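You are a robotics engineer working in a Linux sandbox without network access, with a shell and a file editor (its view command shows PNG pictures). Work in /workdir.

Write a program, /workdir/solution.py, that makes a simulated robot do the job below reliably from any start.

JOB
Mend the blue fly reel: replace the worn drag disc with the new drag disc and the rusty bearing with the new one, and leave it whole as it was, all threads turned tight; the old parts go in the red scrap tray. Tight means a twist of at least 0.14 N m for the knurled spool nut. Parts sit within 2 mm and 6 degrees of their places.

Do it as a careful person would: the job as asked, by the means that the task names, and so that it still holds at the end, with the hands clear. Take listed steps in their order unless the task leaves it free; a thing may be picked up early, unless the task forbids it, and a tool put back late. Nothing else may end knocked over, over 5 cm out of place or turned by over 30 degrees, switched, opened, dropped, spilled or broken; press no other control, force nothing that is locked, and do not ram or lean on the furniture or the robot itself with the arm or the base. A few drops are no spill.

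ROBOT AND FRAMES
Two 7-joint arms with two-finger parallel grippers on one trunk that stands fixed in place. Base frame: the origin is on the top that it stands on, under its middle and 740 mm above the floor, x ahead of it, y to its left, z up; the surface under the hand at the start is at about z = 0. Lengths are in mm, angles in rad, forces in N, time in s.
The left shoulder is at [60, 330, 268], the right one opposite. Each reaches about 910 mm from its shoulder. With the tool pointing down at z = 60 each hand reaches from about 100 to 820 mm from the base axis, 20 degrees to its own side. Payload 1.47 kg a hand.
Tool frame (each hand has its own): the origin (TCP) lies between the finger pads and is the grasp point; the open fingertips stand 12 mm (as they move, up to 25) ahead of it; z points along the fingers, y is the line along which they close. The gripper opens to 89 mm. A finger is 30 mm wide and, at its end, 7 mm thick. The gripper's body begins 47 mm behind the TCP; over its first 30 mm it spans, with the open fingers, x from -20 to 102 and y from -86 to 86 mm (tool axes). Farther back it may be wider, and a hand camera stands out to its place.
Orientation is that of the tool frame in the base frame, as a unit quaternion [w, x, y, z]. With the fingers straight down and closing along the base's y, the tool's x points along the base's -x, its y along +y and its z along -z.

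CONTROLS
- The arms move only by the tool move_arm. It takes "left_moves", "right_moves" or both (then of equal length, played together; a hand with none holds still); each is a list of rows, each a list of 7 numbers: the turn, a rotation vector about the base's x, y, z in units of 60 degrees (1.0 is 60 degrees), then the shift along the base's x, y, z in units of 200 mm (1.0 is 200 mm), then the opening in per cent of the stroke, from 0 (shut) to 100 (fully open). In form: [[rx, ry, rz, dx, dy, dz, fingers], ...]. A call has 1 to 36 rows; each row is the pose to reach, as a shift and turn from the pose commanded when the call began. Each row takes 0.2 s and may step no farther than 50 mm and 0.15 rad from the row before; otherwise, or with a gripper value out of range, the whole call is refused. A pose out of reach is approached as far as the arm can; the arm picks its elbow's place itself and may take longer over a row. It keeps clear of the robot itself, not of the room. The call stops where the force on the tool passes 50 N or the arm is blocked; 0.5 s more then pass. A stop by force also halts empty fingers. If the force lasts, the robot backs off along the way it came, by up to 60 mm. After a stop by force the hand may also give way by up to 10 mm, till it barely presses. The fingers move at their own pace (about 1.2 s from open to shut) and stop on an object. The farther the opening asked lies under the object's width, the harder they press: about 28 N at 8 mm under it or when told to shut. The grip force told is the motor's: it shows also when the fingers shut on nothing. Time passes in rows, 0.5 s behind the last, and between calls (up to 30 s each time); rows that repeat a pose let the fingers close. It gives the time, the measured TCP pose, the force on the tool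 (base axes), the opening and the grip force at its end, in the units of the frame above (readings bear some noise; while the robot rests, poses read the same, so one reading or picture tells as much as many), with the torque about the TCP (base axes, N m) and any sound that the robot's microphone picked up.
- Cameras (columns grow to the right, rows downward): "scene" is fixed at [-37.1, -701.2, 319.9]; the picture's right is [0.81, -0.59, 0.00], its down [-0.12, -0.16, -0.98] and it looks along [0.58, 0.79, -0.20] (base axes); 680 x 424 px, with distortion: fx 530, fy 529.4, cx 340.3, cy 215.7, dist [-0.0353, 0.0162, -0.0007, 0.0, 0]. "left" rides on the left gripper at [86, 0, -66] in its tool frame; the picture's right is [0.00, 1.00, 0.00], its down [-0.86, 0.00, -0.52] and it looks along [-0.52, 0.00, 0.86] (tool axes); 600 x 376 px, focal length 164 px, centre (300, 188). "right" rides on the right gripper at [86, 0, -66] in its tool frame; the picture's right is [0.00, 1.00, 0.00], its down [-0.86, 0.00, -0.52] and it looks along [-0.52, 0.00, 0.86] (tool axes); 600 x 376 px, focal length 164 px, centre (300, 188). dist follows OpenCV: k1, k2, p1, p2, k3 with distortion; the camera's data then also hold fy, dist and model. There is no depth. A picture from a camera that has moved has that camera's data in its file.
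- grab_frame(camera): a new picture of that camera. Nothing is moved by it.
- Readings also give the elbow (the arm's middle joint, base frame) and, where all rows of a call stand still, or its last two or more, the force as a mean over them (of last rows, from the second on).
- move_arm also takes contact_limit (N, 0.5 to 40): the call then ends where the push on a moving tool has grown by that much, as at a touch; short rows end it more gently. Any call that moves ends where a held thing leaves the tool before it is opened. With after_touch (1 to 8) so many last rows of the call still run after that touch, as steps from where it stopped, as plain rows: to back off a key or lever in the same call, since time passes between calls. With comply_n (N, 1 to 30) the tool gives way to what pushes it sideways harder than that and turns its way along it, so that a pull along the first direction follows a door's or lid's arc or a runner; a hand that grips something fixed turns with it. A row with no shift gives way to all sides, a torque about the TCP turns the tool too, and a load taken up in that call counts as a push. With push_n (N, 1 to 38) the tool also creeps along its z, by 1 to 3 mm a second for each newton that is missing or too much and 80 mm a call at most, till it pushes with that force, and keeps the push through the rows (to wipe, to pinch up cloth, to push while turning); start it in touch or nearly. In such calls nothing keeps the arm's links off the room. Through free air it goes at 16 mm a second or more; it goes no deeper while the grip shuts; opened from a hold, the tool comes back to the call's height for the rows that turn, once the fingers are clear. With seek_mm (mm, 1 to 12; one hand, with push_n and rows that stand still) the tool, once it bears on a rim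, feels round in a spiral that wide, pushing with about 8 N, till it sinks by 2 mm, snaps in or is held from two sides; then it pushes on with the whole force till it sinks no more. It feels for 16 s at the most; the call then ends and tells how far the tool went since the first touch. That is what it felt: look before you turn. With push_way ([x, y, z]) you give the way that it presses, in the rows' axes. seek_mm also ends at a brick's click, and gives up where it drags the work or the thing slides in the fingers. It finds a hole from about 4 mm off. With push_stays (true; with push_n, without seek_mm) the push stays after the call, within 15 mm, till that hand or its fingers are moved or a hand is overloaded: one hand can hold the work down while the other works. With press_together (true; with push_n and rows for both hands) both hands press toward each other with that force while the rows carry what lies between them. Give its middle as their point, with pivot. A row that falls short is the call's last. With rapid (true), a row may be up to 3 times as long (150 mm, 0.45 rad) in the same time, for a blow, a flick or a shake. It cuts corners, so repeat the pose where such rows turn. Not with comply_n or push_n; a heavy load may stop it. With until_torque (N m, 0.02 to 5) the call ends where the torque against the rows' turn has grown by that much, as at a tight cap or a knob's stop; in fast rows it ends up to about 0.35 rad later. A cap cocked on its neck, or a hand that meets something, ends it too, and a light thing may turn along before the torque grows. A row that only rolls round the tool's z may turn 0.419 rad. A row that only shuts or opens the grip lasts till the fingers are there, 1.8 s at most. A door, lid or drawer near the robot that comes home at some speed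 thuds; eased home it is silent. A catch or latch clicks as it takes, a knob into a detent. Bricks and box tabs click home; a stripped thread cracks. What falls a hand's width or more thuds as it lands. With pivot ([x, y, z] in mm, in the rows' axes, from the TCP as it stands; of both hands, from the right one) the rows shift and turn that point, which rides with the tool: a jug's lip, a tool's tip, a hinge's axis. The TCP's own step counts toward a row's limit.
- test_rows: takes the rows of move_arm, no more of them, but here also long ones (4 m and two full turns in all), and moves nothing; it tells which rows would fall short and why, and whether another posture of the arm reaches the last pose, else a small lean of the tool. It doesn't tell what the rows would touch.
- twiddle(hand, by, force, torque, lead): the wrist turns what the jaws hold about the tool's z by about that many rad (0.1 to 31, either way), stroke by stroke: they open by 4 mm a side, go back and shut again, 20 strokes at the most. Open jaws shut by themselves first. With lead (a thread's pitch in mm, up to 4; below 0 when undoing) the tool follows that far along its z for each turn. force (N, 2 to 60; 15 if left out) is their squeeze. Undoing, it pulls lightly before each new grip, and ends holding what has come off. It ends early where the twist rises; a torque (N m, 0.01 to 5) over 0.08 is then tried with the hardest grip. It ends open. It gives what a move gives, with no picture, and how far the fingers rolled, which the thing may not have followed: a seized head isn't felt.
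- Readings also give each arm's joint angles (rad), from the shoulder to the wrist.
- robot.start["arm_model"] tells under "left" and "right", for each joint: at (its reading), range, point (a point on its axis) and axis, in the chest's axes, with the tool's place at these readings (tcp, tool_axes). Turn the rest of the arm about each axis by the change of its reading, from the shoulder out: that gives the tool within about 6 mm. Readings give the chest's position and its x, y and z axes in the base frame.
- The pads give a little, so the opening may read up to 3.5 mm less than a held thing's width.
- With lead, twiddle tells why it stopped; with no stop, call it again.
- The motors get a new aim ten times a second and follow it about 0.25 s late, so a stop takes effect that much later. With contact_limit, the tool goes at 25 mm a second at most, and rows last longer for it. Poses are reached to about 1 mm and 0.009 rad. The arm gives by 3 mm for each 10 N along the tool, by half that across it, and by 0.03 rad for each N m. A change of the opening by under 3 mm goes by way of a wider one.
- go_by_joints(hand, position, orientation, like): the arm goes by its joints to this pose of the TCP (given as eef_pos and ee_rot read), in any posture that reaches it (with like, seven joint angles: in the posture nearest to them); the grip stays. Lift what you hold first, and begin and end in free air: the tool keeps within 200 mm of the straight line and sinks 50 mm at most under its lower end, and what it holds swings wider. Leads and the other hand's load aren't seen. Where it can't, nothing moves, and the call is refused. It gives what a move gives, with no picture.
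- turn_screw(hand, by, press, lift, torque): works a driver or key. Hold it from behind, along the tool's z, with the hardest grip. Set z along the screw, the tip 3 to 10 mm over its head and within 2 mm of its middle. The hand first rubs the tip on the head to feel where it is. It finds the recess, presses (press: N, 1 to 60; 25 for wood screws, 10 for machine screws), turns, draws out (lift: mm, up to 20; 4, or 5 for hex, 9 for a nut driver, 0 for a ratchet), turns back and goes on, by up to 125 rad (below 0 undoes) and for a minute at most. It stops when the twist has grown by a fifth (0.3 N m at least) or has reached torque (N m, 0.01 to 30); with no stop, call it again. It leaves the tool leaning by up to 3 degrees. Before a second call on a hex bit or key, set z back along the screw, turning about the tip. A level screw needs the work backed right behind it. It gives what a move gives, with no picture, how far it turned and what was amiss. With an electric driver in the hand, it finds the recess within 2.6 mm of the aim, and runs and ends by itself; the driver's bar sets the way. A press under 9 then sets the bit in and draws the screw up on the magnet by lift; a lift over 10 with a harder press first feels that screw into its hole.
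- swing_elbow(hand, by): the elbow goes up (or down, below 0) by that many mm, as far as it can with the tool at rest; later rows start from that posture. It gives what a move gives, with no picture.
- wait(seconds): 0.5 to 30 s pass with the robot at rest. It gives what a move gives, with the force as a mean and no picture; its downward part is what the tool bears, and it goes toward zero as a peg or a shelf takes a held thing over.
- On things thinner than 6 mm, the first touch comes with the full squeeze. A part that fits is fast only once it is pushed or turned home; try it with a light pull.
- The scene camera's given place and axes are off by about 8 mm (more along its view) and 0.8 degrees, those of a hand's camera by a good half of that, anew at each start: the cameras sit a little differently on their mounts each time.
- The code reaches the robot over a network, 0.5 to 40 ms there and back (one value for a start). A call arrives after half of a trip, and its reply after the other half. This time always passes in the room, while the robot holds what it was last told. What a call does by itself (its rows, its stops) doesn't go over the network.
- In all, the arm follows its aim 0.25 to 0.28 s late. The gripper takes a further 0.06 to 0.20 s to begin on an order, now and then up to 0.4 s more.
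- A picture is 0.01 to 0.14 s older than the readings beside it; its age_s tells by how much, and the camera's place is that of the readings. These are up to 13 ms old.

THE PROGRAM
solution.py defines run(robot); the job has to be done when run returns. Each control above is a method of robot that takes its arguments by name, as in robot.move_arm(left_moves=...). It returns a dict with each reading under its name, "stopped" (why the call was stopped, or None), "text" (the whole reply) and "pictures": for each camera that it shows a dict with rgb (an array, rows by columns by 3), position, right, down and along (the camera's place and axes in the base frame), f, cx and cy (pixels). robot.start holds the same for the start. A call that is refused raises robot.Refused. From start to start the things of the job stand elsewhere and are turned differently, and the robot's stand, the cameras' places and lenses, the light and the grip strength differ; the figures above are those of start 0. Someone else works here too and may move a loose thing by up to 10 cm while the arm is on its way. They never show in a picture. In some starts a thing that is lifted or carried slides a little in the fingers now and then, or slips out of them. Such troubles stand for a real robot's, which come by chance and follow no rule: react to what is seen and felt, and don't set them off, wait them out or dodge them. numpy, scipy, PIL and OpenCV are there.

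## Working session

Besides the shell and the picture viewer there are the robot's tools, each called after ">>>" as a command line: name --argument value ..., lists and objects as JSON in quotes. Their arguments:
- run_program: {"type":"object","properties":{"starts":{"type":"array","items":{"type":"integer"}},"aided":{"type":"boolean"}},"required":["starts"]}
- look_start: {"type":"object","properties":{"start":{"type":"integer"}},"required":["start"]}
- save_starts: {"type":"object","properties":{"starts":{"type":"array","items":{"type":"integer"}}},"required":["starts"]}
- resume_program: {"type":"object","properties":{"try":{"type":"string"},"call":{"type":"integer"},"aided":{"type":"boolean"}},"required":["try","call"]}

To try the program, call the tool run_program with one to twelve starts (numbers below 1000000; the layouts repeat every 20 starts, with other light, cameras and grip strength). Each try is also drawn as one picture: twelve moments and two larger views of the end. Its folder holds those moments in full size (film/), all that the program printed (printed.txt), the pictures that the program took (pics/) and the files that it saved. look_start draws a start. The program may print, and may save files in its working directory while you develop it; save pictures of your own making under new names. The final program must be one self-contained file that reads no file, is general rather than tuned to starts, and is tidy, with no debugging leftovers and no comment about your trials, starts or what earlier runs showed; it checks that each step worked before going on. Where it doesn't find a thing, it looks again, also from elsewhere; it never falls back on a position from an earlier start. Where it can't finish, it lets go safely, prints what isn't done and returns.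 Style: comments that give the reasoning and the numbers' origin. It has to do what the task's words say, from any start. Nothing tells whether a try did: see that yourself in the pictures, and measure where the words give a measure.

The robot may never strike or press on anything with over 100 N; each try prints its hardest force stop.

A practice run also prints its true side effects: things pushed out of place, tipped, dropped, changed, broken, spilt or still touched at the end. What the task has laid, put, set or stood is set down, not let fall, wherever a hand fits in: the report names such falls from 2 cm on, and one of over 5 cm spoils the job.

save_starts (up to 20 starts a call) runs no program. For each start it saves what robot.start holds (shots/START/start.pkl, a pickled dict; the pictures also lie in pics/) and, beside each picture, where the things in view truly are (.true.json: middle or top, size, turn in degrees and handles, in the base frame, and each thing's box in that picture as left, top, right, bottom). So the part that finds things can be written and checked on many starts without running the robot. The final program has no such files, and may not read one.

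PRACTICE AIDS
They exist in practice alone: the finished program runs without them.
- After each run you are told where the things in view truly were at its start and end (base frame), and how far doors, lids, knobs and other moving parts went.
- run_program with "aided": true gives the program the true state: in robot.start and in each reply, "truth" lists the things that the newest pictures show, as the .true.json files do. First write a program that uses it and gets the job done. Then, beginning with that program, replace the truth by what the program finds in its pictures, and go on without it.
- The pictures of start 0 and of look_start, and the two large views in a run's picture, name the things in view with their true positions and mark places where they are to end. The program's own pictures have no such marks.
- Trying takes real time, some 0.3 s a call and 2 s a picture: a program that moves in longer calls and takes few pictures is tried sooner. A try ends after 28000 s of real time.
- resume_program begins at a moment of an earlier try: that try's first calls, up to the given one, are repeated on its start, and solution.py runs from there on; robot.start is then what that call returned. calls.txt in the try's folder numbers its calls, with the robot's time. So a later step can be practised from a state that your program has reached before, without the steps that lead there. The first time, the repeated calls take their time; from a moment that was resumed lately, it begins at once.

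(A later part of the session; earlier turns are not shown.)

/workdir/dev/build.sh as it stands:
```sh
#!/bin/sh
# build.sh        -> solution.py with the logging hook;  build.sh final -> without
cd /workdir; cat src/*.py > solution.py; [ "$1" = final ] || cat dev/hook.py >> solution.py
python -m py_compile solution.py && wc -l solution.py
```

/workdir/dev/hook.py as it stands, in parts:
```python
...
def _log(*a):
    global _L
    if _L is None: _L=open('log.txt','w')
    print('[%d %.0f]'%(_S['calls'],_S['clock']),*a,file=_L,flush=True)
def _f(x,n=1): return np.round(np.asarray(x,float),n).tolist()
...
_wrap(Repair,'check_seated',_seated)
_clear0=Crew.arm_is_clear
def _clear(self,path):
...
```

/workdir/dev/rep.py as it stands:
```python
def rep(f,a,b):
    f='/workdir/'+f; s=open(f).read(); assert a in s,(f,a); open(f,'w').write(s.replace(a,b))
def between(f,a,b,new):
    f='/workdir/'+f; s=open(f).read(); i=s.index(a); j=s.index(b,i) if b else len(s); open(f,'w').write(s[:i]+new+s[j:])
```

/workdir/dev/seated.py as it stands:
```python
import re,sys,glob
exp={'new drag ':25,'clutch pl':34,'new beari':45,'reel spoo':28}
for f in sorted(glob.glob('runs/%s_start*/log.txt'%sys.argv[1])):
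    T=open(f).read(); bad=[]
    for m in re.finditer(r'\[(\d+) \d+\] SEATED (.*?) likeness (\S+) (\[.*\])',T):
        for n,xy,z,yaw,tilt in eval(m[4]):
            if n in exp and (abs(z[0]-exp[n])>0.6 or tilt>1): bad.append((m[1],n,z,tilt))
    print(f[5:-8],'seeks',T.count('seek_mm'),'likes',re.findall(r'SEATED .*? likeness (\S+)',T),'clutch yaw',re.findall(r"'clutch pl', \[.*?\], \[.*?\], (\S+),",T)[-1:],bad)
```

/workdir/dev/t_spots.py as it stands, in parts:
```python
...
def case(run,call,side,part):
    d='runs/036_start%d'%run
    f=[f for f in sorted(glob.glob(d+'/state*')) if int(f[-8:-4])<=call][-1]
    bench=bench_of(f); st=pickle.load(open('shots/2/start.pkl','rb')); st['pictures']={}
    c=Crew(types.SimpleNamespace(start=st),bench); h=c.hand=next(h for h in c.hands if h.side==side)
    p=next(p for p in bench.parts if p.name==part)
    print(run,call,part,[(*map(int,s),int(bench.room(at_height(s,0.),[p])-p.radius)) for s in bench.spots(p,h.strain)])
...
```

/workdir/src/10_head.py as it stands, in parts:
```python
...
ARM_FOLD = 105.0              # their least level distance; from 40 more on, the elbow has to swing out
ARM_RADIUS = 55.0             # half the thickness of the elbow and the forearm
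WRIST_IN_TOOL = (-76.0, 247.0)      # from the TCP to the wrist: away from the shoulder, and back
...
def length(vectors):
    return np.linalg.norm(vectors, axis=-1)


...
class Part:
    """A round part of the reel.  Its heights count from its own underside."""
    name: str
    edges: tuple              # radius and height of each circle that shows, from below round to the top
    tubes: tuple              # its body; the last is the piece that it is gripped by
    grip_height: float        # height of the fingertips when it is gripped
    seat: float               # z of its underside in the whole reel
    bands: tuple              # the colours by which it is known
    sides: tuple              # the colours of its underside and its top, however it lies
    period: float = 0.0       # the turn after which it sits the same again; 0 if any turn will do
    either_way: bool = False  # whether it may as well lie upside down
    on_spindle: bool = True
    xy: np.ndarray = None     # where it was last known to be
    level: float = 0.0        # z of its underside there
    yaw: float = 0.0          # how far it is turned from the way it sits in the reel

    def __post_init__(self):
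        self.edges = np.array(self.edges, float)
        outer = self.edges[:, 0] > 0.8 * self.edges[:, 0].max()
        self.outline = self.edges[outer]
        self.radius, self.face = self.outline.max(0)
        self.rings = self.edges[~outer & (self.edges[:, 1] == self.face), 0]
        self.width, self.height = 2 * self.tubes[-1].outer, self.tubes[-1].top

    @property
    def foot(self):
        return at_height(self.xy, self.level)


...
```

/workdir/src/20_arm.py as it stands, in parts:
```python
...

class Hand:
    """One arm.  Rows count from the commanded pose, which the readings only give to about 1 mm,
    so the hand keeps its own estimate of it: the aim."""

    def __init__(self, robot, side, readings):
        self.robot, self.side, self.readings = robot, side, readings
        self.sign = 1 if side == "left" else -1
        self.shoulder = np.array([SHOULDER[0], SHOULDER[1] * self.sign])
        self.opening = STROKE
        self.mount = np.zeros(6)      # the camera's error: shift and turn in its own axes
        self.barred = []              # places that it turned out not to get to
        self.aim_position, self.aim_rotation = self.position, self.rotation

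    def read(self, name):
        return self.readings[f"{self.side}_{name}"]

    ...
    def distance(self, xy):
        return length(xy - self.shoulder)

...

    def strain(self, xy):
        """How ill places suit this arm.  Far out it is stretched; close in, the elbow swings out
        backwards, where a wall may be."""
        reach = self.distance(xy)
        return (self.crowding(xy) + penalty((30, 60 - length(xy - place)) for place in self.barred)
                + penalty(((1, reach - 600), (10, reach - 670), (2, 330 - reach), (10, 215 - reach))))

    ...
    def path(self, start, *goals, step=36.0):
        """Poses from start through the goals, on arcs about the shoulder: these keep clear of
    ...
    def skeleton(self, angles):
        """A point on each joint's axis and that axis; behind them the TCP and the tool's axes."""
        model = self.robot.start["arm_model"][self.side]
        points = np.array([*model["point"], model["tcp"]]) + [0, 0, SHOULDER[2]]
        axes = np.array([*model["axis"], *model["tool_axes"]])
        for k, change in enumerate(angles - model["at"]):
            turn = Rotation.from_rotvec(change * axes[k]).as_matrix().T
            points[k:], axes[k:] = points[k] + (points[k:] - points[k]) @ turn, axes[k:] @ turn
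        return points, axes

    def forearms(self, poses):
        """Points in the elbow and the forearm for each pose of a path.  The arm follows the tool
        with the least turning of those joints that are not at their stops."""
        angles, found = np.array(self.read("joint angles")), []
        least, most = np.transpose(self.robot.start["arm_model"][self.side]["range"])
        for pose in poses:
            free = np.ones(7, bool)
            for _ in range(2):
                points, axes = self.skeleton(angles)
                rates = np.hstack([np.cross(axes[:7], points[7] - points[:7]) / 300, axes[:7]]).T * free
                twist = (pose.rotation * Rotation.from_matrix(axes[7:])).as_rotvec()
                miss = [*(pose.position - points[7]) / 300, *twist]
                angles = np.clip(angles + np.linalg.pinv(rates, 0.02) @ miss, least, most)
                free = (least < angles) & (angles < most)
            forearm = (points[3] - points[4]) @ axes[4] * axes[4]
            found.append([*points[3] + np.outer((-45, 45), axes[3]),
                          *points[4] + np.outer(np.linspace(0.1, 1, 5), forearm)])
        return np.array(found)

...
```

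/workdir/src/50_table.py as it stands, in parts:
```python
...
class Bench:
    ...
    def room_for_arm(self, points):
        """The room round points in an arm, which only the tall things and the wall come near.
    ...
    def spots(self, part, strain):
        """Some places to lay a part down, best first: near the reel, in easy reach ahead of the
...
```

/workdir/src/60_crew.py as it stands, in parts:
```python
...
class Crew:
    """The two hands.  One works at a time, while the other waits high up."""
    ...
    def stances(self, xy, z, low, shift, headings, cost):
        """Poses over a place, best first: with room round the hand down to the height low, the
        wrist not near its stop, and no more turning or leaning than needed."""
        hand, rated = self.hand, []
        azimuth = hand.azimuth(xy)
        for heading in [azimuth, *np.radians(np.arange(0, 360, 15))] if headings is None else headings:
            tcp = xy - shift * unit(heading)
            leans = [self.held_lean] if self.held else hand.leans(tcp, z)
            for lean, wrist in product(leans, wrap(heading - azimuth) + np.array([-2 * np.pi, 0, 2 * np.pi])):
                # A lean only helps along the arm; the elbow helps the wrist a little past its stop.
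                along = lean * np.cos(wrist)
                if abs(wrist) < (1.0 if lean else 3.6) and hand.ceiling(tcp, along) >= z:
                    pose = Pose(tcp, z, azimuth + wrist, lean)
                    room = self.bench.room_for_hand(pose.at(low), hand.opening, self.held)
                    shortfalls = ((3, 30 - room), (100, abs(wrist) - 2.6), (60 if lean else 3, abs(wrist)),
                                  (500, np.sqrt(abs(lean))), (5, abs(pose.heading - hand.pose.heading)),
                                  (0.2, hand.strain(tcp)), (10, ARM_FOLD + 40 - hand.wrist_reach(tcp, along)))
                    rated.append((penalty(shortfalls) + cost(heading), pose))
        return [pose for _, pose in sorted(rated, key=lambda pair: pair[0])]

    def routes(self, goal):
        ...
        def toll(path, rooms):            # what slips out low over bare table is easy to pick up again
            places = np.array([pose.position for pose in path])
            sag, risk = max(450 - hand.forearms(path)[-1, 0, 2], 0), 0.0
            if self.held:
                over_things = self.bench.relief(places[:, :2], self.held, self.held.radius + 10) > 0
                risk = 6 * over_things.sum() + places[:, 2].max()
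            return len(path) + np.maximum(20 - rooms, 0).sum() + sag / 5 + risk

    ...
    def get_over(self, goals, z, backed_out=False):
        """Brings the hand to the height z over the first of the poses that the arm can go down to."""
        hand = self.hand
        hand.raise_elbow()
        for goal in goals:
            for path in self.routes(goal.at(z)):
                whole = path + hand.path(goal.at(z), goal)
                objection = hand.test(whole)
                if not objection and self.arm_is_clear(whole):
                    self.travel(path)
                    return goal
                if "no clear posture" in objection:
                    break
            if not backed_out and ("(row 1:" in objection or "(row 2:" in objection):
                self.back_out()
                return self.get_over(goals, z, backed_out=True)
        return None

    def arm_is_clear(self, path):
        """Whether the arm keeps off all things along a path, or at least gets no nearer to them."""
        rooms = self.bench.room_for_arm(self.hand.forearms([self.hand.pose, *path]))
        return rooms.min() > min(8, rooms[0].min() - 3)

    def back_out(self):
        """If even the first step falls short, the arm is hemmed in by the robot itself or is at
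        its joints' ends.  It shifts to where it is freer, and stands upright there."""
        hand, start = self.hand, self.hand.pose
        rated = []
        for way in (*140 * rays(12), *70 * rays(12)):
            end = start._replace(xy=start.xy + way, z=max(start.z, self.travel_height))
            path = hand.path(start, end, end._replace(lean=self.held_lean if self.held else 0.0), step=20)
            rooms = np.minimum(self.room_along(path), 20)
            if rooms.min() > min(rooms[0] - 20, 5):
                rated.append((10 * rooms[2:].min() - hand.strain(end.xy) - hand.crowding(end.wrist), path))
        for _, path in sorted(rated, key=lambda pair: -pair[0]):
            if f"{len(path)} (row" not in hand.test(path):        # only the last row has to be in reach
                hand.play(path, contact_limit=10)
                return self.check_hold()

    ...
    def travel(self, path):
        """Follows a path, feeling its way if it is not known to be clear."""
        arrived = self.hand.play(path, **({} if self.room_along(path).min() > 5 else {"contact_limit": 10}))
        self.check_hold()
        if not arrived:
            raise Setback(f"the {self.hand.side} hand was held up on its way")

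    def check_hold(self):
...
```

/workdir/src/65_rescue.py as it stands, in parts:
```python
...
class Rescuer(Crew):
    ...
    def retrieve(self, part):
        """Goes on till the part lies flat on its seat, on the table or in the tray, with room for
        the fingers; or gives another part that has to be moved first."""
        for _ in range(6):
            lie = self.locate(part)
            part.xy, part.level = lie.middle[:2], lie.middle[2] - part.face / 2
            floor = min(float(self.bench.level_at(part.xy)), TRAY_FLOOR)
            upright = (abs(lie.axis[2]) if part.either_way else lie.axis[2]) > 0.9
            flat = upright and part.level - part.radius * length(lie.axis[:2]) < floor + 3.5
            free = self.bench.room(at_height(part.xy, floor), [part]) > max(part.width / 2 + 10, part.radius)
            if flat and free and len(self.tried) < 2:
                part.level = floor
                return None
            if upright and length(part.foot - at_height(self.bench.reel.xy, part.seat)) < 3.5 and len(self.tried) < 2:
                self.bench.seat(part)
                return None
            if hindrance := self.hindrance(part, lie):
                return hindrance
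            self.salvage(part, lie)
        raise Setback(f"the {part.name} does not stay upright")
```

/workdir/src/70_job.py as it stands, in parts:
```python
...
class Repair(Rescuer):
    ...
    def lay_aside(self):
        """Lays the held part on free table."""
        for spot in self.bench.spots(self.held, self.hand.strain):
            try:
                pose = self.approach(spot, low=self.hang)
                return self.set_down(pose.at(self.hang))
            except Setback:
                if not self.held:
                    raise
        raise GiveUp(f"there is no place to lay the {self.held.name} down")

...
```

```bash
cd /workdir && python - <<'E'
import sys; sys.path.insert(0,'dev')
from rep import *
A='src/20_arm.py'
between(A,'    def forearms(self, poses):','''    @property
    def winding''','''    def postures(self, poses):
        """The skeleton for each pose of a path.  The arm follows the tool with the least turning
        of those joints that are not at their stops."""
        angles, found = np.array(self.read("joint angles")), []
        least, most = np.transpose(self.robot.start["arm_model"][self.side]["range"])
        for pose in poses:
            free = np.ones(7, bool)
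            for _ in range(2):
                skeleton = self.skeleton(angles)
                twist = (pose.rotation * Rotation.from_matrix(skeleton.axes[7:])).as_rotvec()
                miss = [*(pose.position - skeleton.points[7]) / LINK, *twist]
                angles = np.clip(angles + np.linalg.pinv(skeleton.rates * free, 0.02) @ miss, least, most)
                free = (least < angles) & (angles < most)
            found.append(skeleton)
        return found

''')
rep(A,'''        """A point on each joint's axis and that axis; behind them the TCP and the tool's axes."""
        model''','''        model''')
rep(A,'''        return points, axes

''','''        return Skeleton(points, axes)

''')
rep(A,'''class Hand:
''','''class Skeleton(NamedTuple):
    """An arm's posture: a point on each joint's axis and that axis; behind them the TCP and the
    tool's axes."""
    points: np.ndarray
    axes: np.ndarray

    @property
    def rates(self):
        """How each joint shifts and turns the tool."""
        return np.hstack([np.cross(self.axes[:7], self.points[7] - self.points[:7]) / LINK, self.axes[:7]]).T

    @property
    def mobility(self):
        """How well the joints move the tool in its worst direction: 0.1 to 0.5 with the fingers
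        down, and 0 where axes line up, so that the arm cannot be steered."""
        return np.linalg.norm(self.rates, -2)

    @property
    def forearm(self):
        """Points in the elbow and the forearm."""
        elbow, wrist = self.points[3:5]
        back = (elbow - wrist) @ self.axes[4] * self.axes[4]
        return np.vstack([elbow + np.outer((-45, 45), self.axes[3]), wrist + np.outer(np.linspace(0.1, 1, 5), back)])


class Hand:
''')
rep(A,'''    def strain(self, xy):
        """How ill places suit this arm.  Far out it is stretched; close in, the elbow swings out
        backwards, where a wall may be."""
        reach = self.distance(xy)
''','''    def strain(self, xy, lean=0.0):
        """How ill places suit this arm.  Far out it is stretched; close in, the elbow swings out
        backwards, where a wall may be, and a hand that leans outward comes in line with the forearm."""
        reach, least = self.distance(xy), 330 + 480 * max(lean, 0)
''')
rep(A,'(2, 330 - reach)','(2, least - reach)')
rep('src/10_head.py','''ARM_RADIUS = ''','''LINK = 300.0                  # about the length of upper arm and forearm: so far 1 rad shifts the tool
ARM_RADIUS = ''')
C='src/60_crew.py'
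rep(C,'max(450 - hand.forearms(path)[-1, 0, 2], 0)','max(450 - hand.postures(path)[-1].forearm[0, 2], 0)')
between(C,'    def arm_is_clear(self, path):','    def back_out','''    def arm_is_safe(self, path):
        """Whether along a path the arm keeps off all things and can be steered, or at least is no
        worse off than now."""
        postures = self.hand.postures([self.hand.pose, *path])
        rooms = self.bench.room_for_arm(np.array([posture.forearm for posture in postures]))
        mobilities = [posture.mobility for posture in postures]
        return rooms.min() > min(8, rooms[0].min() - 3) and min(mobilities) > min(0.05, mobilities[0] / 2)

''')
rep(C,'self.arm_is_clear(whole)','self.arm_is_safe(whole)')
rep('src/70_job.py','self.bench.spots(self.held, self.hand.strain):','self.bench.spots(self.held, lambda xy: self.hand.strain(xy, self.held_lean)):')
between('dev/hook.py','_clear0=Crew.arm_is_clear','_init0=','''_clear0=Crew.arm_is_safe
def _clear(self,path):
    Q=self.hand.postures([self.hand.pose,*path]); P=np.array([q.forearm for q in Q]); r=self.bench.room_for_arm(P); ok=_clear0(self,path); m=[q.mobility for q in Q]
    if r.min()<30: k=np.unravel_index(r.argmin(),r.shape); _log('ARM',self.hand.side,ok,'room %.0f start %.0f'%(r.min(),r[0].min()),'pose %d/%d pt %d'%(k[0],len(r),k[1]),_f(P[k],0),'to',_f(path[-1].position,0))
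    if min(m)<0.1: _log('MOB',self.hand.side,ok,'min %.3f start %.3f'%(min(m),m[0]),'pose %d/%d'%(np.argmin(m),len(m)),'to',_f(path[-1].position,0),'lean %.0f'%np.degrees(path[-1].lean))
    return ok
Crew.arm_is_safe=_clear
_travel0=Crew.travel
def travel(self,path):
    q=self.hand.postures(path)[-1]; e=q.forearm[:2].mean(0); _travel0(self,path); d=length(e-self.hand.read('elbow'))
    _log('ELB miss %.0f mob %.3f/%.3f'%(d,q.mobility,self.hand.skeleton(np.array(self.hand.read('joint angles'))).mobility))
Crew.travel=travel
''')
E
dev/build.sh; awk 'length>120' src/*.py; grep -n "forearms\|arm_is_clear" src/*.py dev/inject.py dev/hook.py; grep -h "Stopped\|held up" runs/03[6-9]*/printed.txt runs/04*/printed.txt | cut -c1-100 | sort | uniq -c
```

```text
2137 solution.py
      1 Stopped: no attempt with the clutch plate worked. Not done: fit the new bearing, fit the spool, tigh
      1 Stopped: no attempt with the spool worked. Not done: fit the spool, tighten the spool nut, turn back
      1 Stopped: the clutch plate is nowhere to be seen. Not done: take off the clutch plate, scrap the worn
      1 Stopped: the new drag disc is nowhere to be seen. Not done: fit the new drag disc, fit the clutch pl
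      2 Stopped: the reel cannot be measured. Not done: take off the spool nut, take off the spool, scrap th
      1 Trying again: the left hand was held up on its way.
      1 Trying again: the right hand was held up on its way.
```

>>> run_program --starts '[427,447,467,487,442,443,463,446,449,469,458,478]' --aided true

```text
start 427: the program ran to its end; ended at 1114 s after 580 calls; force stops 0; side effects: none; picture: runs/043_start427/film.png
truly, at the start (base frame, mm): new drag disc middle [692.0, -156.0, 5.0], turned -63.0 degrees; new bearing middle [682.0, 201.0, 4.0], turned 44.0 degrees; reel spool middle [500.0, 48.0, 52.0], turned 0.0 degrees; knurled spool nut middle [500.0, 48.0, 72.0], turned 0.0 degrees; red scrap tray top [200.0, 148.0, 4.0], turned -3.0 degrees; reel leaflet middle [529.0, 353.0, 133.0], turned -2.0 degrees; scrap tray middle [200.0, 148.0, 11.0], turned -3.0 degrees
truly, at the end (base frame, mm): new drag disc middle [500.0, 48.0, 30.0], turned -90.0 degrees; new bearing middle [500.0, 48.0, 49.0], turned 40.0 degrees; reel spool middle [500.0, 48.0, 52.0], turned 0.0 degrees; knurled spool nut middle [500.0, 48.0, 72.0], turned 43.0 degrees; worn drag disc middle [184.0, 151.0, 9.0], turned 90.0 degrees; rusty bearing middle [233.0, 149.0, 8.0], turned -89.0 degrees; red scrap tray top [200.0, 148.0, 4.0], turned -3.0 degrees; reel leaflet middle [529.0, 353.0, 133.0], turned -2.0 degrees
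Trying again: the rusty bearing has left the fingers.
Trying again: the spool has left the fingers.
The reel is mended and the old parts are in the tray.

start 447: the program ran to its end; ended at 951 s after 460 calls; force stops 0; side effects: none; picture: runs/043_start447/film.png
truly, at the start (base frame, mm): new drag disc middle [692.0, -156.0, 5.0], turned -63.0 degrees; new bearing middle [682.0, 201.0, 4.0], turned 44.0 degrees; reel spool middle [500.0, 48.0, 52.0], turned 0.0 degrees; knurled spool nut middle [500.0, 48.0, 72.0], turned 0.0 degrees; red scrap tray top [200.0, 148.0, 4.0], turned -3.0 degrees; reel leaflet middle [529.0, 353.0, 133.0], turned -2.0 degrees; scrap tray middle [200.0, 148.0, 11.0], turned -3.0 degrees
truly, at the end (base frame, mm): new drag disc middle [500.0, 48.0, 30.0], turned -89.0 degrees; new bearing middle [500.0, 48.0, 49.0], turned 40.0 degrees; reel spool middle [500.0, 48.0, 52.0], turned 0.0 degrees; knurled spool nut middle [500.0, 48.0, 72.0], turned 44.0 degrees; worn drag disc middle [183.0, 153.0, 9.0], turned 0.0 degrees; rusty bearing middle [233.0, 147.0, 8.0], turned 90.0 degrees; red scrap tray top [200.0, 148.0, 4.0], turned -3.0 degrees; reel leaflet middle [529.0, 353.0, 133.0], turned -2.0 degrees
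The reel is mended and the old parts are in the tray.

start 467: the program ran to its end; ended at 952 s after 471 calls; force stops 0; side effects: none; picture: runs/043_start467/film.png
truly, at the start (base frame, mm): new drag disc middle [692.0, -156.0, 5.0], turned -63.0 degrees; new bearing middle [682.0, 201.0, 4.0], turned 44.0 degrees; reel spool middle [500.0, 48.0, 52.0], turned 0.0 degrees; knurled spool nut middle [500.0, 48.0, 72.0], turned 0.0 degrees; red scrap tray top [200.0, 148.0, 4.0], turned -3.0 degrees; reel leaflet middle [529.0, 353.0, 133.0], turned -2.0 degrees; scrap tray middle [200.0, 148.0, 11.0], turned -3.0 degrees
truly, at the end (base frame, mm): new drag disc middle [500.0, 48.0, 30.0], turned -90.0 degrees; new bearing middle [500.0, 48.0, 49.0], turned 40.0 degrees; reel spool middle [500.0, 48.0, 52.0], turned -1.0 degrees; knurled spool nut middle [500.0, 48.0, 72.0], turned 44.0 degrees; worn drag disc middle [184.0, 149.0, 9.0], turned 0.0 degrees; rusty bearing middle [234.0, 148.0, 8.0], turned 90.0 degrees; red scrap tray top [200.0, 148.0, 4.0], turned -3.0 degrees; reel leaflet middle [529.0, 353.0, 133.0], turned -2.0 degrees
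The reel is mended and the old parts are in the tray.

start 487: the program ran to its end; ended at 1051 s after 549 calls; force stops 0; side effects: none; picture: runs/043_start487/film.png
truly, at the start (base frame, mm): new drag disc middle [692.0, -156.0, 5.0], turned -63.0 degrees; new bearing middle [682.0, 201.0, 4.0], turned 44.0 degrees; reel spool middle [500.0, 48.0, 52.0], turned 0.0 degrees; knurled spool nut middle [500.0, 48.0, 72.0], turned 0.0 degrees; red scrap tray top [200.0, 148.0, 4.0], turned -3.0 degrees; reel leaflet middle [529.0, 353.0, 133.0], turned -2.0 degrees; scrap tray middle [200.0, 148.0, 11.0], turned -3.0 degrees
truly, at the end (base frame, mm): new drag disc middle [500.0, 48.0, 30.0], turned -91.0 degrees; new bearing middle [500.0, 48.0, 49.0], turned 30.0 degrees; reel spool middle [500.0, 48.0, 52.0], turned -1.0 degrees; knurled spool nut middle [500.0, 48.0, 72.0], turned 44.0 degrees; worn drag disc middle [183.0, 151.0, 9.0], turned 0.0 degrees; rusty bearing middle [234.0, 148.0, 8.0], turned -100.0 degrees; red scrap tray top [200.0, 148.0, 4.0], turned -3.0 degrees; reel leaflet middle [529.0, 353.0, 133.0], turned -2.0 degrees
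Trying again: the rusty bearing has left the fingers.
The reel is mended and the old parts are in the tray.

start 442: the program ran to its end; ended at 977 s after 394 calls; force stops 0; side effects: none; picture: runs/043_start442/film.png
truly, at the start (base frame, mm): new drag disc middle [197.0, -309.0, 5.0], turned -26.0 degrees; new bearing middle [12.0, -176.0, 4.0], turned -146.0 degrees; reel spool middle [198.0, -100.0, 52.0], turned -90.0 degrees; knurled spool nut middle [198.0, -100.0, 72.0], turned -90.0 degrees; red scrap tray top [298.0, 200.0, 4.0], turned -93.0 degrees; reel oil bottle middle [528.0, -620.0, 48.0], turned -90.0 degrees; reel leaflet middle [479.0, -121.0, 133.0], turned -93.0 degrees; reel cleaner bottle middle [548.0, -710.0, 70.0], turned -90.0 degrees; scrap tray middle [298.0, 200.0, 11.0], turned -93.0 degrees
truly, at the end (base frame, mm): reel spool middle [198.0, -100.0, 52.0], turned -90.0 degrees; knurled spool nut middle [198.0, -100.0, 72.0], turned 179.0 degrees; worn drag disc middle [297.0, 217.0, 9.0], turned 59.0 degrees; rusty bearing middle [294.0, 166.0, 8.0], turned -180.0 degrees; red scrap tray top [298.0, 200.0, 4.0], turned -93.0 degrees
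The reel is mended and the old parts are in the tray.

start 443: the program ran to its end; ended at 1242 s after 461 calls; force stops 0; side effects: none; picture: runs/043_start443/film.png
truly, at the start (base frame, mm): new drag disc middle [19.0, -103.0, 5.0], turned -53.0 degrees; new bearing middle [57.0, -206.0, 4.0], turned -110.0 degrees; reel spool middle [148.0, 0.0, 52.0], turned -90.0 degrees; knurled spool nut middle [148.0, 0.0, 72.0], turned -90.0 degrees; red scrap tray top [248.0, 300.0, 4.0], turned -93.0 degrees; reel leaflet middle [416.0, -17.0, 133.0], turned -101.0 degrees; scrap tray middle [248.0, 300.0, 11.0], turned -93.0 degrees
truly, at the end (base frame, mm): reel spool middle [148.0, 0.0, 52.0], turned -89.0 degrees; knurled spool nut middle [148.0, 0.0, 72.0], turned -76.0 degrees; worn drag disc middle [246.0, 317.0, 9.0], turned -79.0 degrees; rusty bearing middle [243.0, 266.0, 8.0], turned 105.0 degrees; red scrap tray top [248.0, 300.0, 4.0], turned -93.0 degrees
Trying again: the left hand was held up on its way.
Trying again: the left hand was held up on its way.
The reel is mended and the old parts are in the tray.

start 463: the program ran to its end; ended at 1110 s after 376 calls; force stops 0; side effects: none; picture: runs/043_start463/film.png
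truly, at the start (base frame, mm): new drag disc middle [19.0, -103.0, 5.0], turned -53.0 degrees; new bearing middle [57.0, -206.0, 4.0], turned -110.0 degrees; reel spool middle [148.0, 0.0, 52.0], turned -90.0 degrees; knurled spool nut middle [148.0, 0.0, 72.0], turned -90.0 degrees; red scrap tray top [248.0, 300.0, 4.0], turned -93.0 degrees; reel leaflet middle [416.0, -17.0, 133.0], turned -100.0 degrees; scrap tray middle [248.0, 300.0, 11.0], turned -93.0 degrees; reel oil bottle middle [478.0, -520.0, 48.0], turned -90.0 degrees
truly, at the end (base frame, mm): reel spool middle [148.0, 0.0, 52.0], turned -89.0 degrees; knurled spool nut middle [148.0, 0.0, 72.0], turned -67.0 degrees; worn drag disc middle [247.0, 317.0, 9.0], turned -94.0 degrees; rusty bearing middle [247.0, 265.0, 8.0], turned 90.0 degrees; red scrap tray top [248.0, 300.0, 4.0], turned -93.0 degrees
The reel is mended and the old parts are in the tray.

start 446: the program ran to its end; ended at 1271 s after 643 calls; force stops 0; side effects: none; picture: runs/043_start446/film.png
truly, at the start (base frame, mm): new drag disc middle [154.0, -232.0, 5.0], turned -149.0 degrees; new bearing middle [258.0, -230.0, 4.0], turned -36.0 degrees; reel spool middle [148.0, -50.0, 52.0], turned -90.0 degrees; knurled spool nut middle [148.0, -50.0, 72.0], turned -90.0 degrees; red scrap tray top [248.0, 250.0, 4.0], turned -93.0 degrees; reel leaflet middle [401.0, -140.0, 133.0], turned -92.0 degrees; reel oil bottle middle [478.0, -570.0, 48.0], turned -90.0 degrees; reel cleaner bottle middle [498.0, -660.0, 70.0], turned -90.0 degrees
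truly, at the end (base frame, mm): reel spool middle [148.0, -50.0, 52.0], turned -90.0 degrees; knurled spool nut middle [148.0, -50.0, 72.0], turned -149.0 degrees; worn drag disc middle [247.0, 267.0, 9.0], turned 75.0 degrees; rusty bearing middle [247.0, 217.0, 8.0], turned 75.0 degrees; red scrap tray top [248.0, 250.0, 4.0], turned -93.0 degrees; reel leaflet middle [401.0, -140.0, 133.0], turned -92.0 degrees
Trying again: the fingers did not close on the new drag disc.
The reel is mended and the old parts are in the tray.

start 449: the program ran to its end; ended at 910 s after 354 calls; force stops 0; side effects: none; picture: runs/043_start449/film.png
truly, at the start (base frame, mm): new drag disc middle [536.0, -94.0, 5.0], turned -89.0 degrees; new bearing middle [735.0, -30.0, 4.0], turned -24.0 degrees; reel spool middle [500.0, 48.0, 52.0], turned 0.0 degrees; knurled spool nut middle [500.0, 48.0, 72.0], turned 0.0 degrees; red scrap tray top [200.0, 148.0, 4.0], turned -3.0 degrees; reel leaflet middle [425.0, 336.0, 133.0], turned 2.0 degrees; scrap tray middle [200.0, 148.0, 11.0], turned -3.0 degrees
truly, at the end (base frame, mm): new drag disc middle [500.0, 48.0, 30.0], turned -90.0 degrees; new bearing middle [500.0, 48.0, 49.0], turned -18.0 degrees; reel spool middle [500.0, 48.0, 52.0], turned 0.0 degrees; knurled spool nut middle [500.0, 48.0, 72.0], turned 44.0 degrees; worn drag disc middle [181.0, 152.0, 9.0], turned -30.0 degrees; rusty bearing middle [236.0, 148.0, 8.0], turned -92.0 degrees; red scrap tray top [200.0, 148.0, 4.0], turned -3.0 degrees; reel leaflet middle [425.0, 336.0, 133.0], turned 2.0 degrees
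The reel is mended and the old parts are in the tray.

start 469: the program ran to its end; ended at 982 s after 400 calls; force stops 0; side effects: none; picture: runs/043_start469/film.png
truly, at the start (base frame, mm): new drag disc middle [536.0, -94.0, 5.0], turned -89.0 degrees; new bearing middle [735.0, -30.0, 4.0], turned -24.0 degrees; reel spool middle [500.0, 48.0, 52.0], turned 0.0 degrees; knurled spool nut middle [500.0, 48.0, 72.0], turned 0.0 degrees; red scrap tray top [200.0, 148.0, 4.0], turned -3.0 degrees; reel leaflet middle [425.0, 336.0, 133.0], turned 2.0 degrees; scrap tray middle [200.0, 148.0, 11.0], turned -3.0 degrees
truly, at the end (base frame, mm): new drag disc middle [500.0, 48.0, 30.0], turned -91.0 degrees; new bearing middle [500.0, 48.0, 49.0], turned -18.0 degrees; reel spool middle [500.0, 47.0, 52.0], turned -3.0 degrees; knurled spool nut middle [500.0, 48.0, 72.0], turned 44.0 degrees; worn drag disc middle [185.0, 150.0, 9.0], turned -42.0 degrees; rusty bearing middle [234.0, 148.0, 8.0], turned 21.0 degrees; red scrap tray top [200.0, 148.0, 4.0], turned -3.0 degrees; reel leaflet middle [425.0, 336.0, 133.0], turned 2.0 degrees
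Trying again: the rusty bearing has left the fingers.
The reel is mended and the old parts are in the tray.

start 458: the program ran to its end; ended at 984 s after 358 calls; force stops 0; side effects: none; picture: runs/043_start458/film.png
truly, at the start (base frame, mm): new drag disc middle [30.0, -135.0, 5.0], turned 3.0 degrees; new bearing middle [215.0, -99.0, 4.0], turned -77.0 degrees; reel spool middle [198.0, 50.0, 52.0], turned -90.0 degrees; knurled spool nut middle [198.0, 50.0, 72.0], turned -90.0 degrees; red scrap tray top [298.0, 350.0, 4.0], turned -93.0 degrees; reel leaflet middle [446.0, -48.0, 133.0], turned -101.0 degrees; scrap tray middle [298.0, 350.0, 11.0], turned -93.0 degrees
truly, at the end (base frame, mm): reel spool middle [198.0, 50.0, 52.0], turned -89.0 degrees; knurled spool nut middle [198.0, 50.0, 72.0], turned 29.0 degrees; worn drag disc middle [295.0, 330.0, 9.0], turned -1.0 degrees; rusty bearing middle [298.0, 383.0, 8.0], turned -73.0 degrees; red scrap tray top [298.0, 350.0, 4.0], turned -93.0 degrees
The reel is mended and the old parts are in the tray.

start 478: the program ran to its end; ended at 1595 s after 691 calls; force stops 0; side effects: none; picture: runs/043_start478/film.png
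truly, at the start (base frame, mm): new drag disc middle [30.0, -135.0, 5.0], turned 3.0 degrees; new bearing middle [215.0, -99.0, 4.0], turned -77.0 degrees; reel spool middle [198.0, 50.0, 52.0], turned -90.0 degrees; knurled spool nut middle [198.0, 50.0, 72.0], turned -90.0 degrees; red scrap tray top [298.0, 350.0, 4.0], turned -93.0 degrees; reel leaflet middle [446.0, -48.0, 133.0], turned -101.0 degrees; scrap tray middle [298.0, 350.0, 11.0], turned -93.0 degrees
truly, at the end (base frame, mm): reel spool middle [198.0, 50.0, 52.0], turned -90.0 degrees; knurled spool nut middle [198.0, 50.0, 72.0], turned 29.0 degrees; worn drag disc middle [296.0, 331.0, 9.0], turned -45.0 degrees; rusty bearing middle [298.0, 385.0, 8.0], turned -131.0 degrees; red scrap tray top [298.0, 352.0, 4.0], turned -93.0 degrees
Trying again: the spool has left the fingers.
Trying again: the rusty bearing has left the fingers.
Trying again: the fingers did not close on the rusty bearing.
Trying again: the spool does not show on the table.
The reel is mended and the old parts are in the tray.
```

```bash
cd /workdir && python dev/seated.py 043 | grep -v '\[\]$'; grep -c MOB runs/043*/log.txt | tr '\n' ' ' | sed 's/runs\/043_start//g; s/\/log.txt//g'; grep -h MOB runs/043*/log.txt | head -8; grep -ho "mob .*" runs/043*/log.txt | sed 's/mob //' | sort -t/ -k2 -n | head -5 | tr '\n' ' '; echo; f=runs/043_start443/log.txt; for n in $(grep -n "held up" $f | awk -F: '{split($2,a," "); if(a[1]!=p) print $1; p=a[1]}'); do sed -n "$((n-5)),$((n))p" $f | cut -c1-330; echo; done
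```

```text
427:12 442:1 443:0 446:0 447:12 449:0 458:0 463:1 467:12 469:0 478:7 487:12 [275 653] MOB left False min 0.089 start 0.302 pose 9/25 to [681.0, 201.0, 27.0] lean 0
[297 653] MOB left False min 0.055 start 0.302 pose 10/25 to [681.0, 201.0, 27.0] lean 0
[298 653] MOB left False min 0.032 start 0.302 pose 11/26 to [681.0, 201.0, 27.0] lean 0
[344 653] MOB left False min 0.055 start 0.302 pose 10/25 to [681.0, 201.0, 27.0] lean 6
[345 653] MOB left False min 0.033 start 0.302 pose 11/26 to [681.0, 201.0, 27.0] lean 6
[352 653] MOB left False min 0.033 start 0.302 pose 11/26 to [681.0, 201.0, 27.0] lean 10
[353 653] MOB left False min 0.056 start 0.302 pose 10/25 to [681.0, 201.0, 27.0] lean 10
[358 653] MOB left False min 0.089 start 0.302 pose 9/25 to [681.0, 201.0, 27.0] lean 6
0.154/0.152 0.171/0.173 0.169/0.174 0.172/0.174 0.170/0.176 
[118 503] ELB miss 2 mob 0.298/0.298
[120 504] PIC v012 look_at_tray HELD true offset [0.4, 0.4] dz 0.2 tilt 0 yaw 107.0
[120 504]    sees spool [260.0, 149.0, 0.0] e[-0.3, -0.7] | tray [247.0, 300.0] e[-1.3, 0.0]
[122 510]   . move_arm l left_mo=20 [255.5, 276.5, 59.3] h-60 F [-1.6, 0.0, -0.9] g 21.0 el [-88.0, 333.0, 524.0] j [0.1, -0.7, 0.3, -0.9] 
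[123 511]   . move_arm l left_mo=10 [253.4, 274.6, 54.7] h-52 F [1.0, 0.1, -0.6] g 21.0 el [-92.0, 314.0, 525.0] j [0.0, -0.7, 0.4, -0.9]  left hand out of reach, approached as far as the arm can: row 2 (row 2: the arm would meet the robot's body; short by 13.0 mm and 0.087 rad)
[124 513] !! scrap Setback('the left hand was held up on its way')

[160 575] ELB miss 15 mob 0.316/0.320
[162 576] PIC v014 look_at_tray HELD true offset [-0.4, 0.0] dz -0.2 tilt 0 yaw -165.0
[162 576]    sees tray [246.0, 300.0] e[-1.9, -0.2]
[164 582]   . move_arm l left_mo=20 [255.3, 276.1, 59.2] h-60 F [-0.5, -0.2, 0.3] g 21.4 el [-96.0, 316.0, 520.0] j [0.0, -0.7, 0.4, -1.0] 
[165 583]   . move_arm l left_mo=10 [254.1, 274.1, 57.3] h-46 F [0.7, -0.3, -0.8] g 21.4 el [-97.0, 310.0, 519.0] j [0.0, -0.7, 0.4, -0.8]  left hand out of reach, approached as far as the arm can: row 3 (row 3: the arm would meet the robot's body; short by 14.0 mm and 0.105 rad)
[166 585] !! scrap Setback('the left hand was held up on its way')
```

```bash
cd /workdir && dev/rl 043.478; f=runs/043_start478/log.txt; grep -E "sees|SEARCH|PICK|!!|PIC" $f | awk '/PICK .* spool$/{c++} c>=2' | head -36 | cut -c1-130
```

```text
== 043.478
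89 !! lay_aside ('the spool has left the fingers')
118  L 0 n6 m 0.45 [314.6,244.2,28.6] tilt 19 dir -88 TRUE [315,242,36] t16 err 2.3
146  L 1 n6 m 0.41 [315,244.8,27.2] tilt 17 dir -88 TRUE [315,242,36] t16 err 0.8
196  L 2 n6 m 0.62 [165.4,147.6,2.6] tilt 1 dir -32 TRUE [165,147,4] t0 err 1.4
201 GRIP #0 m -62 (best -62) [164.8,150.2,30.6] h103 rel 25 lean 20 -> 18 w22 clear 1.9
255  L 3 n6 m 0.77 [211.4,-164.3,3] tilt 3 dir 177 TRUE [211,-164,4] t0 err 0.9
267 !! pick ('did not close on the rusty bearing')
296  L 4 n6 m 0.79 [258.6,-136.9,2.4] tilt 1 dir -165 TRUE [258,-136,4] t0 err 1.8
321  L 5 n5 m 0.82 [258.3,-136.9,2.5] tilt 1 dir 106 TRUE [258,-136,4] t0 err 1.6
542 !! pick ('the spool does not show on the table')
571  L 6 n6 m 0.42 [315.3,244.6,27] tilt 15 dir -92 TRUE [315,242,36] t16 err 0.7
580 GRIP #0 m -26 (best -26) [314.6,226.9,65.6] h88 rel 22 lean 10 -> -4 w25 clear 29.2
619  L 7 n6 m 0.45 [305.7,214.1,16] tilt 2 dir 154 TRUE [305,214,24] t0 err 2.1
[498 1078] PICK left spool
[508 1100] PIC v065 sight 
[508 1100]    sees (unseen spool [315.0, 242.0, 36.0] t16) | (unseen rusty bearing [298.0, 385.0, 8.0] t0) | worn drag disc [296.0
[508 1100] SEARCH right spool [315.0, 245.0]
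[513 1108] PIC v066 sweep 
[513 1108]    sees spool nut [162.0, -78.0, 0.0] e[1.6, 2.1] | (unseen spool [315.0, 242.0, 36.0] t16) | rusty bearing [297.0, 385
[518 1117] PIC v067 sweep 
[518 1117]    sees spool nut [163.0, -78.0, 0.0] e[2.6, 1.6] | (unseen spool [315.0, 242.0, 36.0] t16) | rusty bearing [298.0, 386
[522 1124] PIC v068 sweep 
[522 1124]    sees spool nut [162.0, -79.0, 0.0] e[2.1, 1.0] | (unseen spool [315.0, 242.0, 36.0] t16)
[527 1129] PIC v069 sweep 
[527 1129]    sees spool nut [161.0, -81.0, 0.0] e[0.7, -1.3]
[534 1139] PIC v070 sweep 
[534 1139]    sees spool nut [162.0, -80.0, 0.0] e[1.9, -0.2] | (unseen spool [315.0, 242.0, 36.0] t16) | rusty bearing [298.0, 38
[538 1144] PIC v071 sweep 
[538 1144]    sees spool nut [162.0, -79.0, 0.0] e[2.0, 1.1] | (unseen spool [315.0, 242.0, 36.0] t16) | rusty bearing [299.0, 384
[542 1150] PIC v072 sweep 
[542 1150]    sees rusty bearing [299.0, 387.0, 4.0] e[1.4, 2.3] | worn drag disc [297.0, 331.0, 4.0] e[1.0, 0.2] | tray [300.0, 3
[542 1150] !! search Setback('the spool does not show on the table')
[542 1150] !! pick Setback('the spool does not show on the table')
[542 1150] !! present Setback('the spool does not show on the table')
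[542 1150] !! fit Setback('the spool does not show on the table')
[551 1168] PIC v073 inspect 
[555 1172] PIC v074 inspect 
[559 1176] PIC v075 inspect 
[563 1180] PIC v076 inspect 
[567 1185] PIC v077 inspect 
[571 1189] PIC v078 inspect 
[599 1292] PIC v079 inspect 
[603 1296] PIC v080 inspect 
[607 1300] PIC v081 inspect 
[611 1304] PIC v082 inspect 
[615 1309] PIC v083 inspect 
[619 1313] PIC v084 inspect 
[619 1313] PICK right spool
[625 1340] PIC v085 sight 
```

```bash
cd /workdir && python - <<'E'
import sys; sys.path.insert(0,'dev')
from rep import *
rep('src/20_arm.py','''        self.aim_position, self.aim_rotation = self.position, self.rotation

    def read(''','''        self.missed = []              # poses that it was held up on its way to
        self.aim_position, self.aim_rotation = self.position, self.rotation

    def read(''')
C='src/60_crew.py'
rep(C,'''                    shortfalls = ((3, 30 - room)''','''                    missed = sum(length(other.position - pose.position) < 70 and abs(other.heading - pose.heading) < 1
                                 for other in hand.missed)
                    shortfalls = ((3, 30 - room)''')
rep(C,'''(5, abs(pose.heading - hand.pose.heading)),
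''','''(5, abs(pose.heading - hand.pose.heading)), (60, missed),
''')
rep(C,'''        if not arrived:
''','''        if not arrived:
            self.hand.missed.append(path[-1])
''')
rep('src/65_rescue.py','''            flat = upright and part.level - part.radius * length(lie.axis[:2]) < floor + 3.5
''','''            flat = upright and part.level < floor + 4.5         # the fit's height is good to about 3 mm
''')
E
dev/build.sh; awk 'length>120' src/*.py
python - <<'E'
import re,glob,numpy as np
face={'spool nut':11.6,'spool':28,'rusty bearing':6.6,'new bearing':6.6,'clutch plate':2.6,'worn drag disc':8.5,'new drag disc':8.5}
mid={'spool nut':6,'spool':24,'rusty bearing':4,'new bearing':4,'clutch plate':6,'worn drag disc':5,'new drag disc':5}
R={}
for f in glob.glob('runs/03[4-9]*/log.txt')+glob.glob('runs/04*/log.txt'):
    for m in re.finditer(r'LIE (.*?) case.*?merit (\S+) (\[.*?\]) tilt (\d+).*?TRUE (\[.*?\]) t(\d+) err (\S+)',open(f).read()):
        if int(m[6]) in(0,180) and float(m[7])<8 and abs(eval(m[5])[2]-mid[m[1]])<1 and (int(m[6])==0 or 'bear' in m[1]): R.setdefault(m[1],[]).append(eval(m[3])[2]-face[m[1]]/2)
for k,v in R.items(): print(k,len(v),np.round(np.sort(v)[-4:],1))
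E
```

```text
2141 solution.py
new bearing 29 [2.6 2.7 2.8 2.9]
spool 38 [2.6 2.7 3.4 3.9]
spool nut 35 [1.3 1.3 1.8 1.9]
rusty bearing 19 [-0.3 -0.3 -0.1  0.1]
clutch plate 39 [0.2 0.3 0.3 0.4]
worn drag disc 10 [1.  1.  1.2 1.2]
new drag disc 28 [3.  3.8 3.8 4.4]
```

```bash
cd /workdir && python - <<'E'
import sys; sys.path.insert(0,'dev')
from rep import *
rep('src/65_rescue.py',"floor + 4.5         # the fit's height is good to about 3 mm","floor + 5.5         # the fit's height is good to about 4 mm")
E
cp -r src dev/old/src_044; dev/build.sh; (echo '_FIRST=[0,0,1,2,2,3,4,5,6,7,7,8]; _PER=1; _RANGE=(5,110)'; cat dev/inject.py) >> solution.py; cat dev/inject.py | head -40
```

```text
2141 solution.py
# ---- dev: drops things on purpose
import random as _rnd
_INJ={'first':_rnd.choice(_FIRST),'step':-1,'left':0,'target':None}
_call0=Hand.call
def _call(self,control,**kw):
    rp=_S['rep']; key=self.side+'_moves'
    if control=='move_arm' and rp.held and _INJ['left']>0 and 'push_n' not in kw and _tb.extract_stack()[-4].name=='travel' and not any(f.name=='salvage' for f in _tb.extract_stack()):
        rows=kw[key]; pos=self.aim_position+200*np.array(rows)[:,3:6]
        d=length(pos[:,:2]-rp.bench.reel.xy); T=_INJ['target']
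        ok=[i for i in range(len(rows)) if abs(d[i]-T)<11 and pos[i,2]-rp.hang>50]
        if ok:
            _INJ['left']-=1; _INJ['target']=_rnd.uniform(*_RANGE); i=ok[0]
            rows=[list(r) for r in rows[:i+1]]
            _call0(self,control,**{key:rows})
            _call0(self,control,**{key:[[0]*6+[100*(self.gap+8)/STROKE]]}); self.robot.wait(seconds=1.0)
            rep=dict(_call0(self,control,**{key:[[0]*6+[100*self.opening/STROKE]]})); rep['stopped']='dropped'
            self.look(); t=_S['truth'].get(_TN.get(rp.held.name,rp.held.name))
            _log('DROP',rp.held.name,'at d=%.0f'%d[i],t and ('-> d=%.0f'%length(t['centre'][:2]-rp.bench.reel.xy),t['centre'],t['foot_top_z'],'tilt',t['tilt']))
            return rep
    return _call0(self,control,**kw)
Hand.call=_call
_insist1=Repair.insist
def _insist(self,step,part):
    _INJ['step']+=1
    _INJ['left']=_PER if _INJ['step']>=_INJ['first'] else 0; _INJ['target']=_rnd.uniform(*_RANGE)
    return _insist1(self,step,part)
Repair.insist=_insist
```

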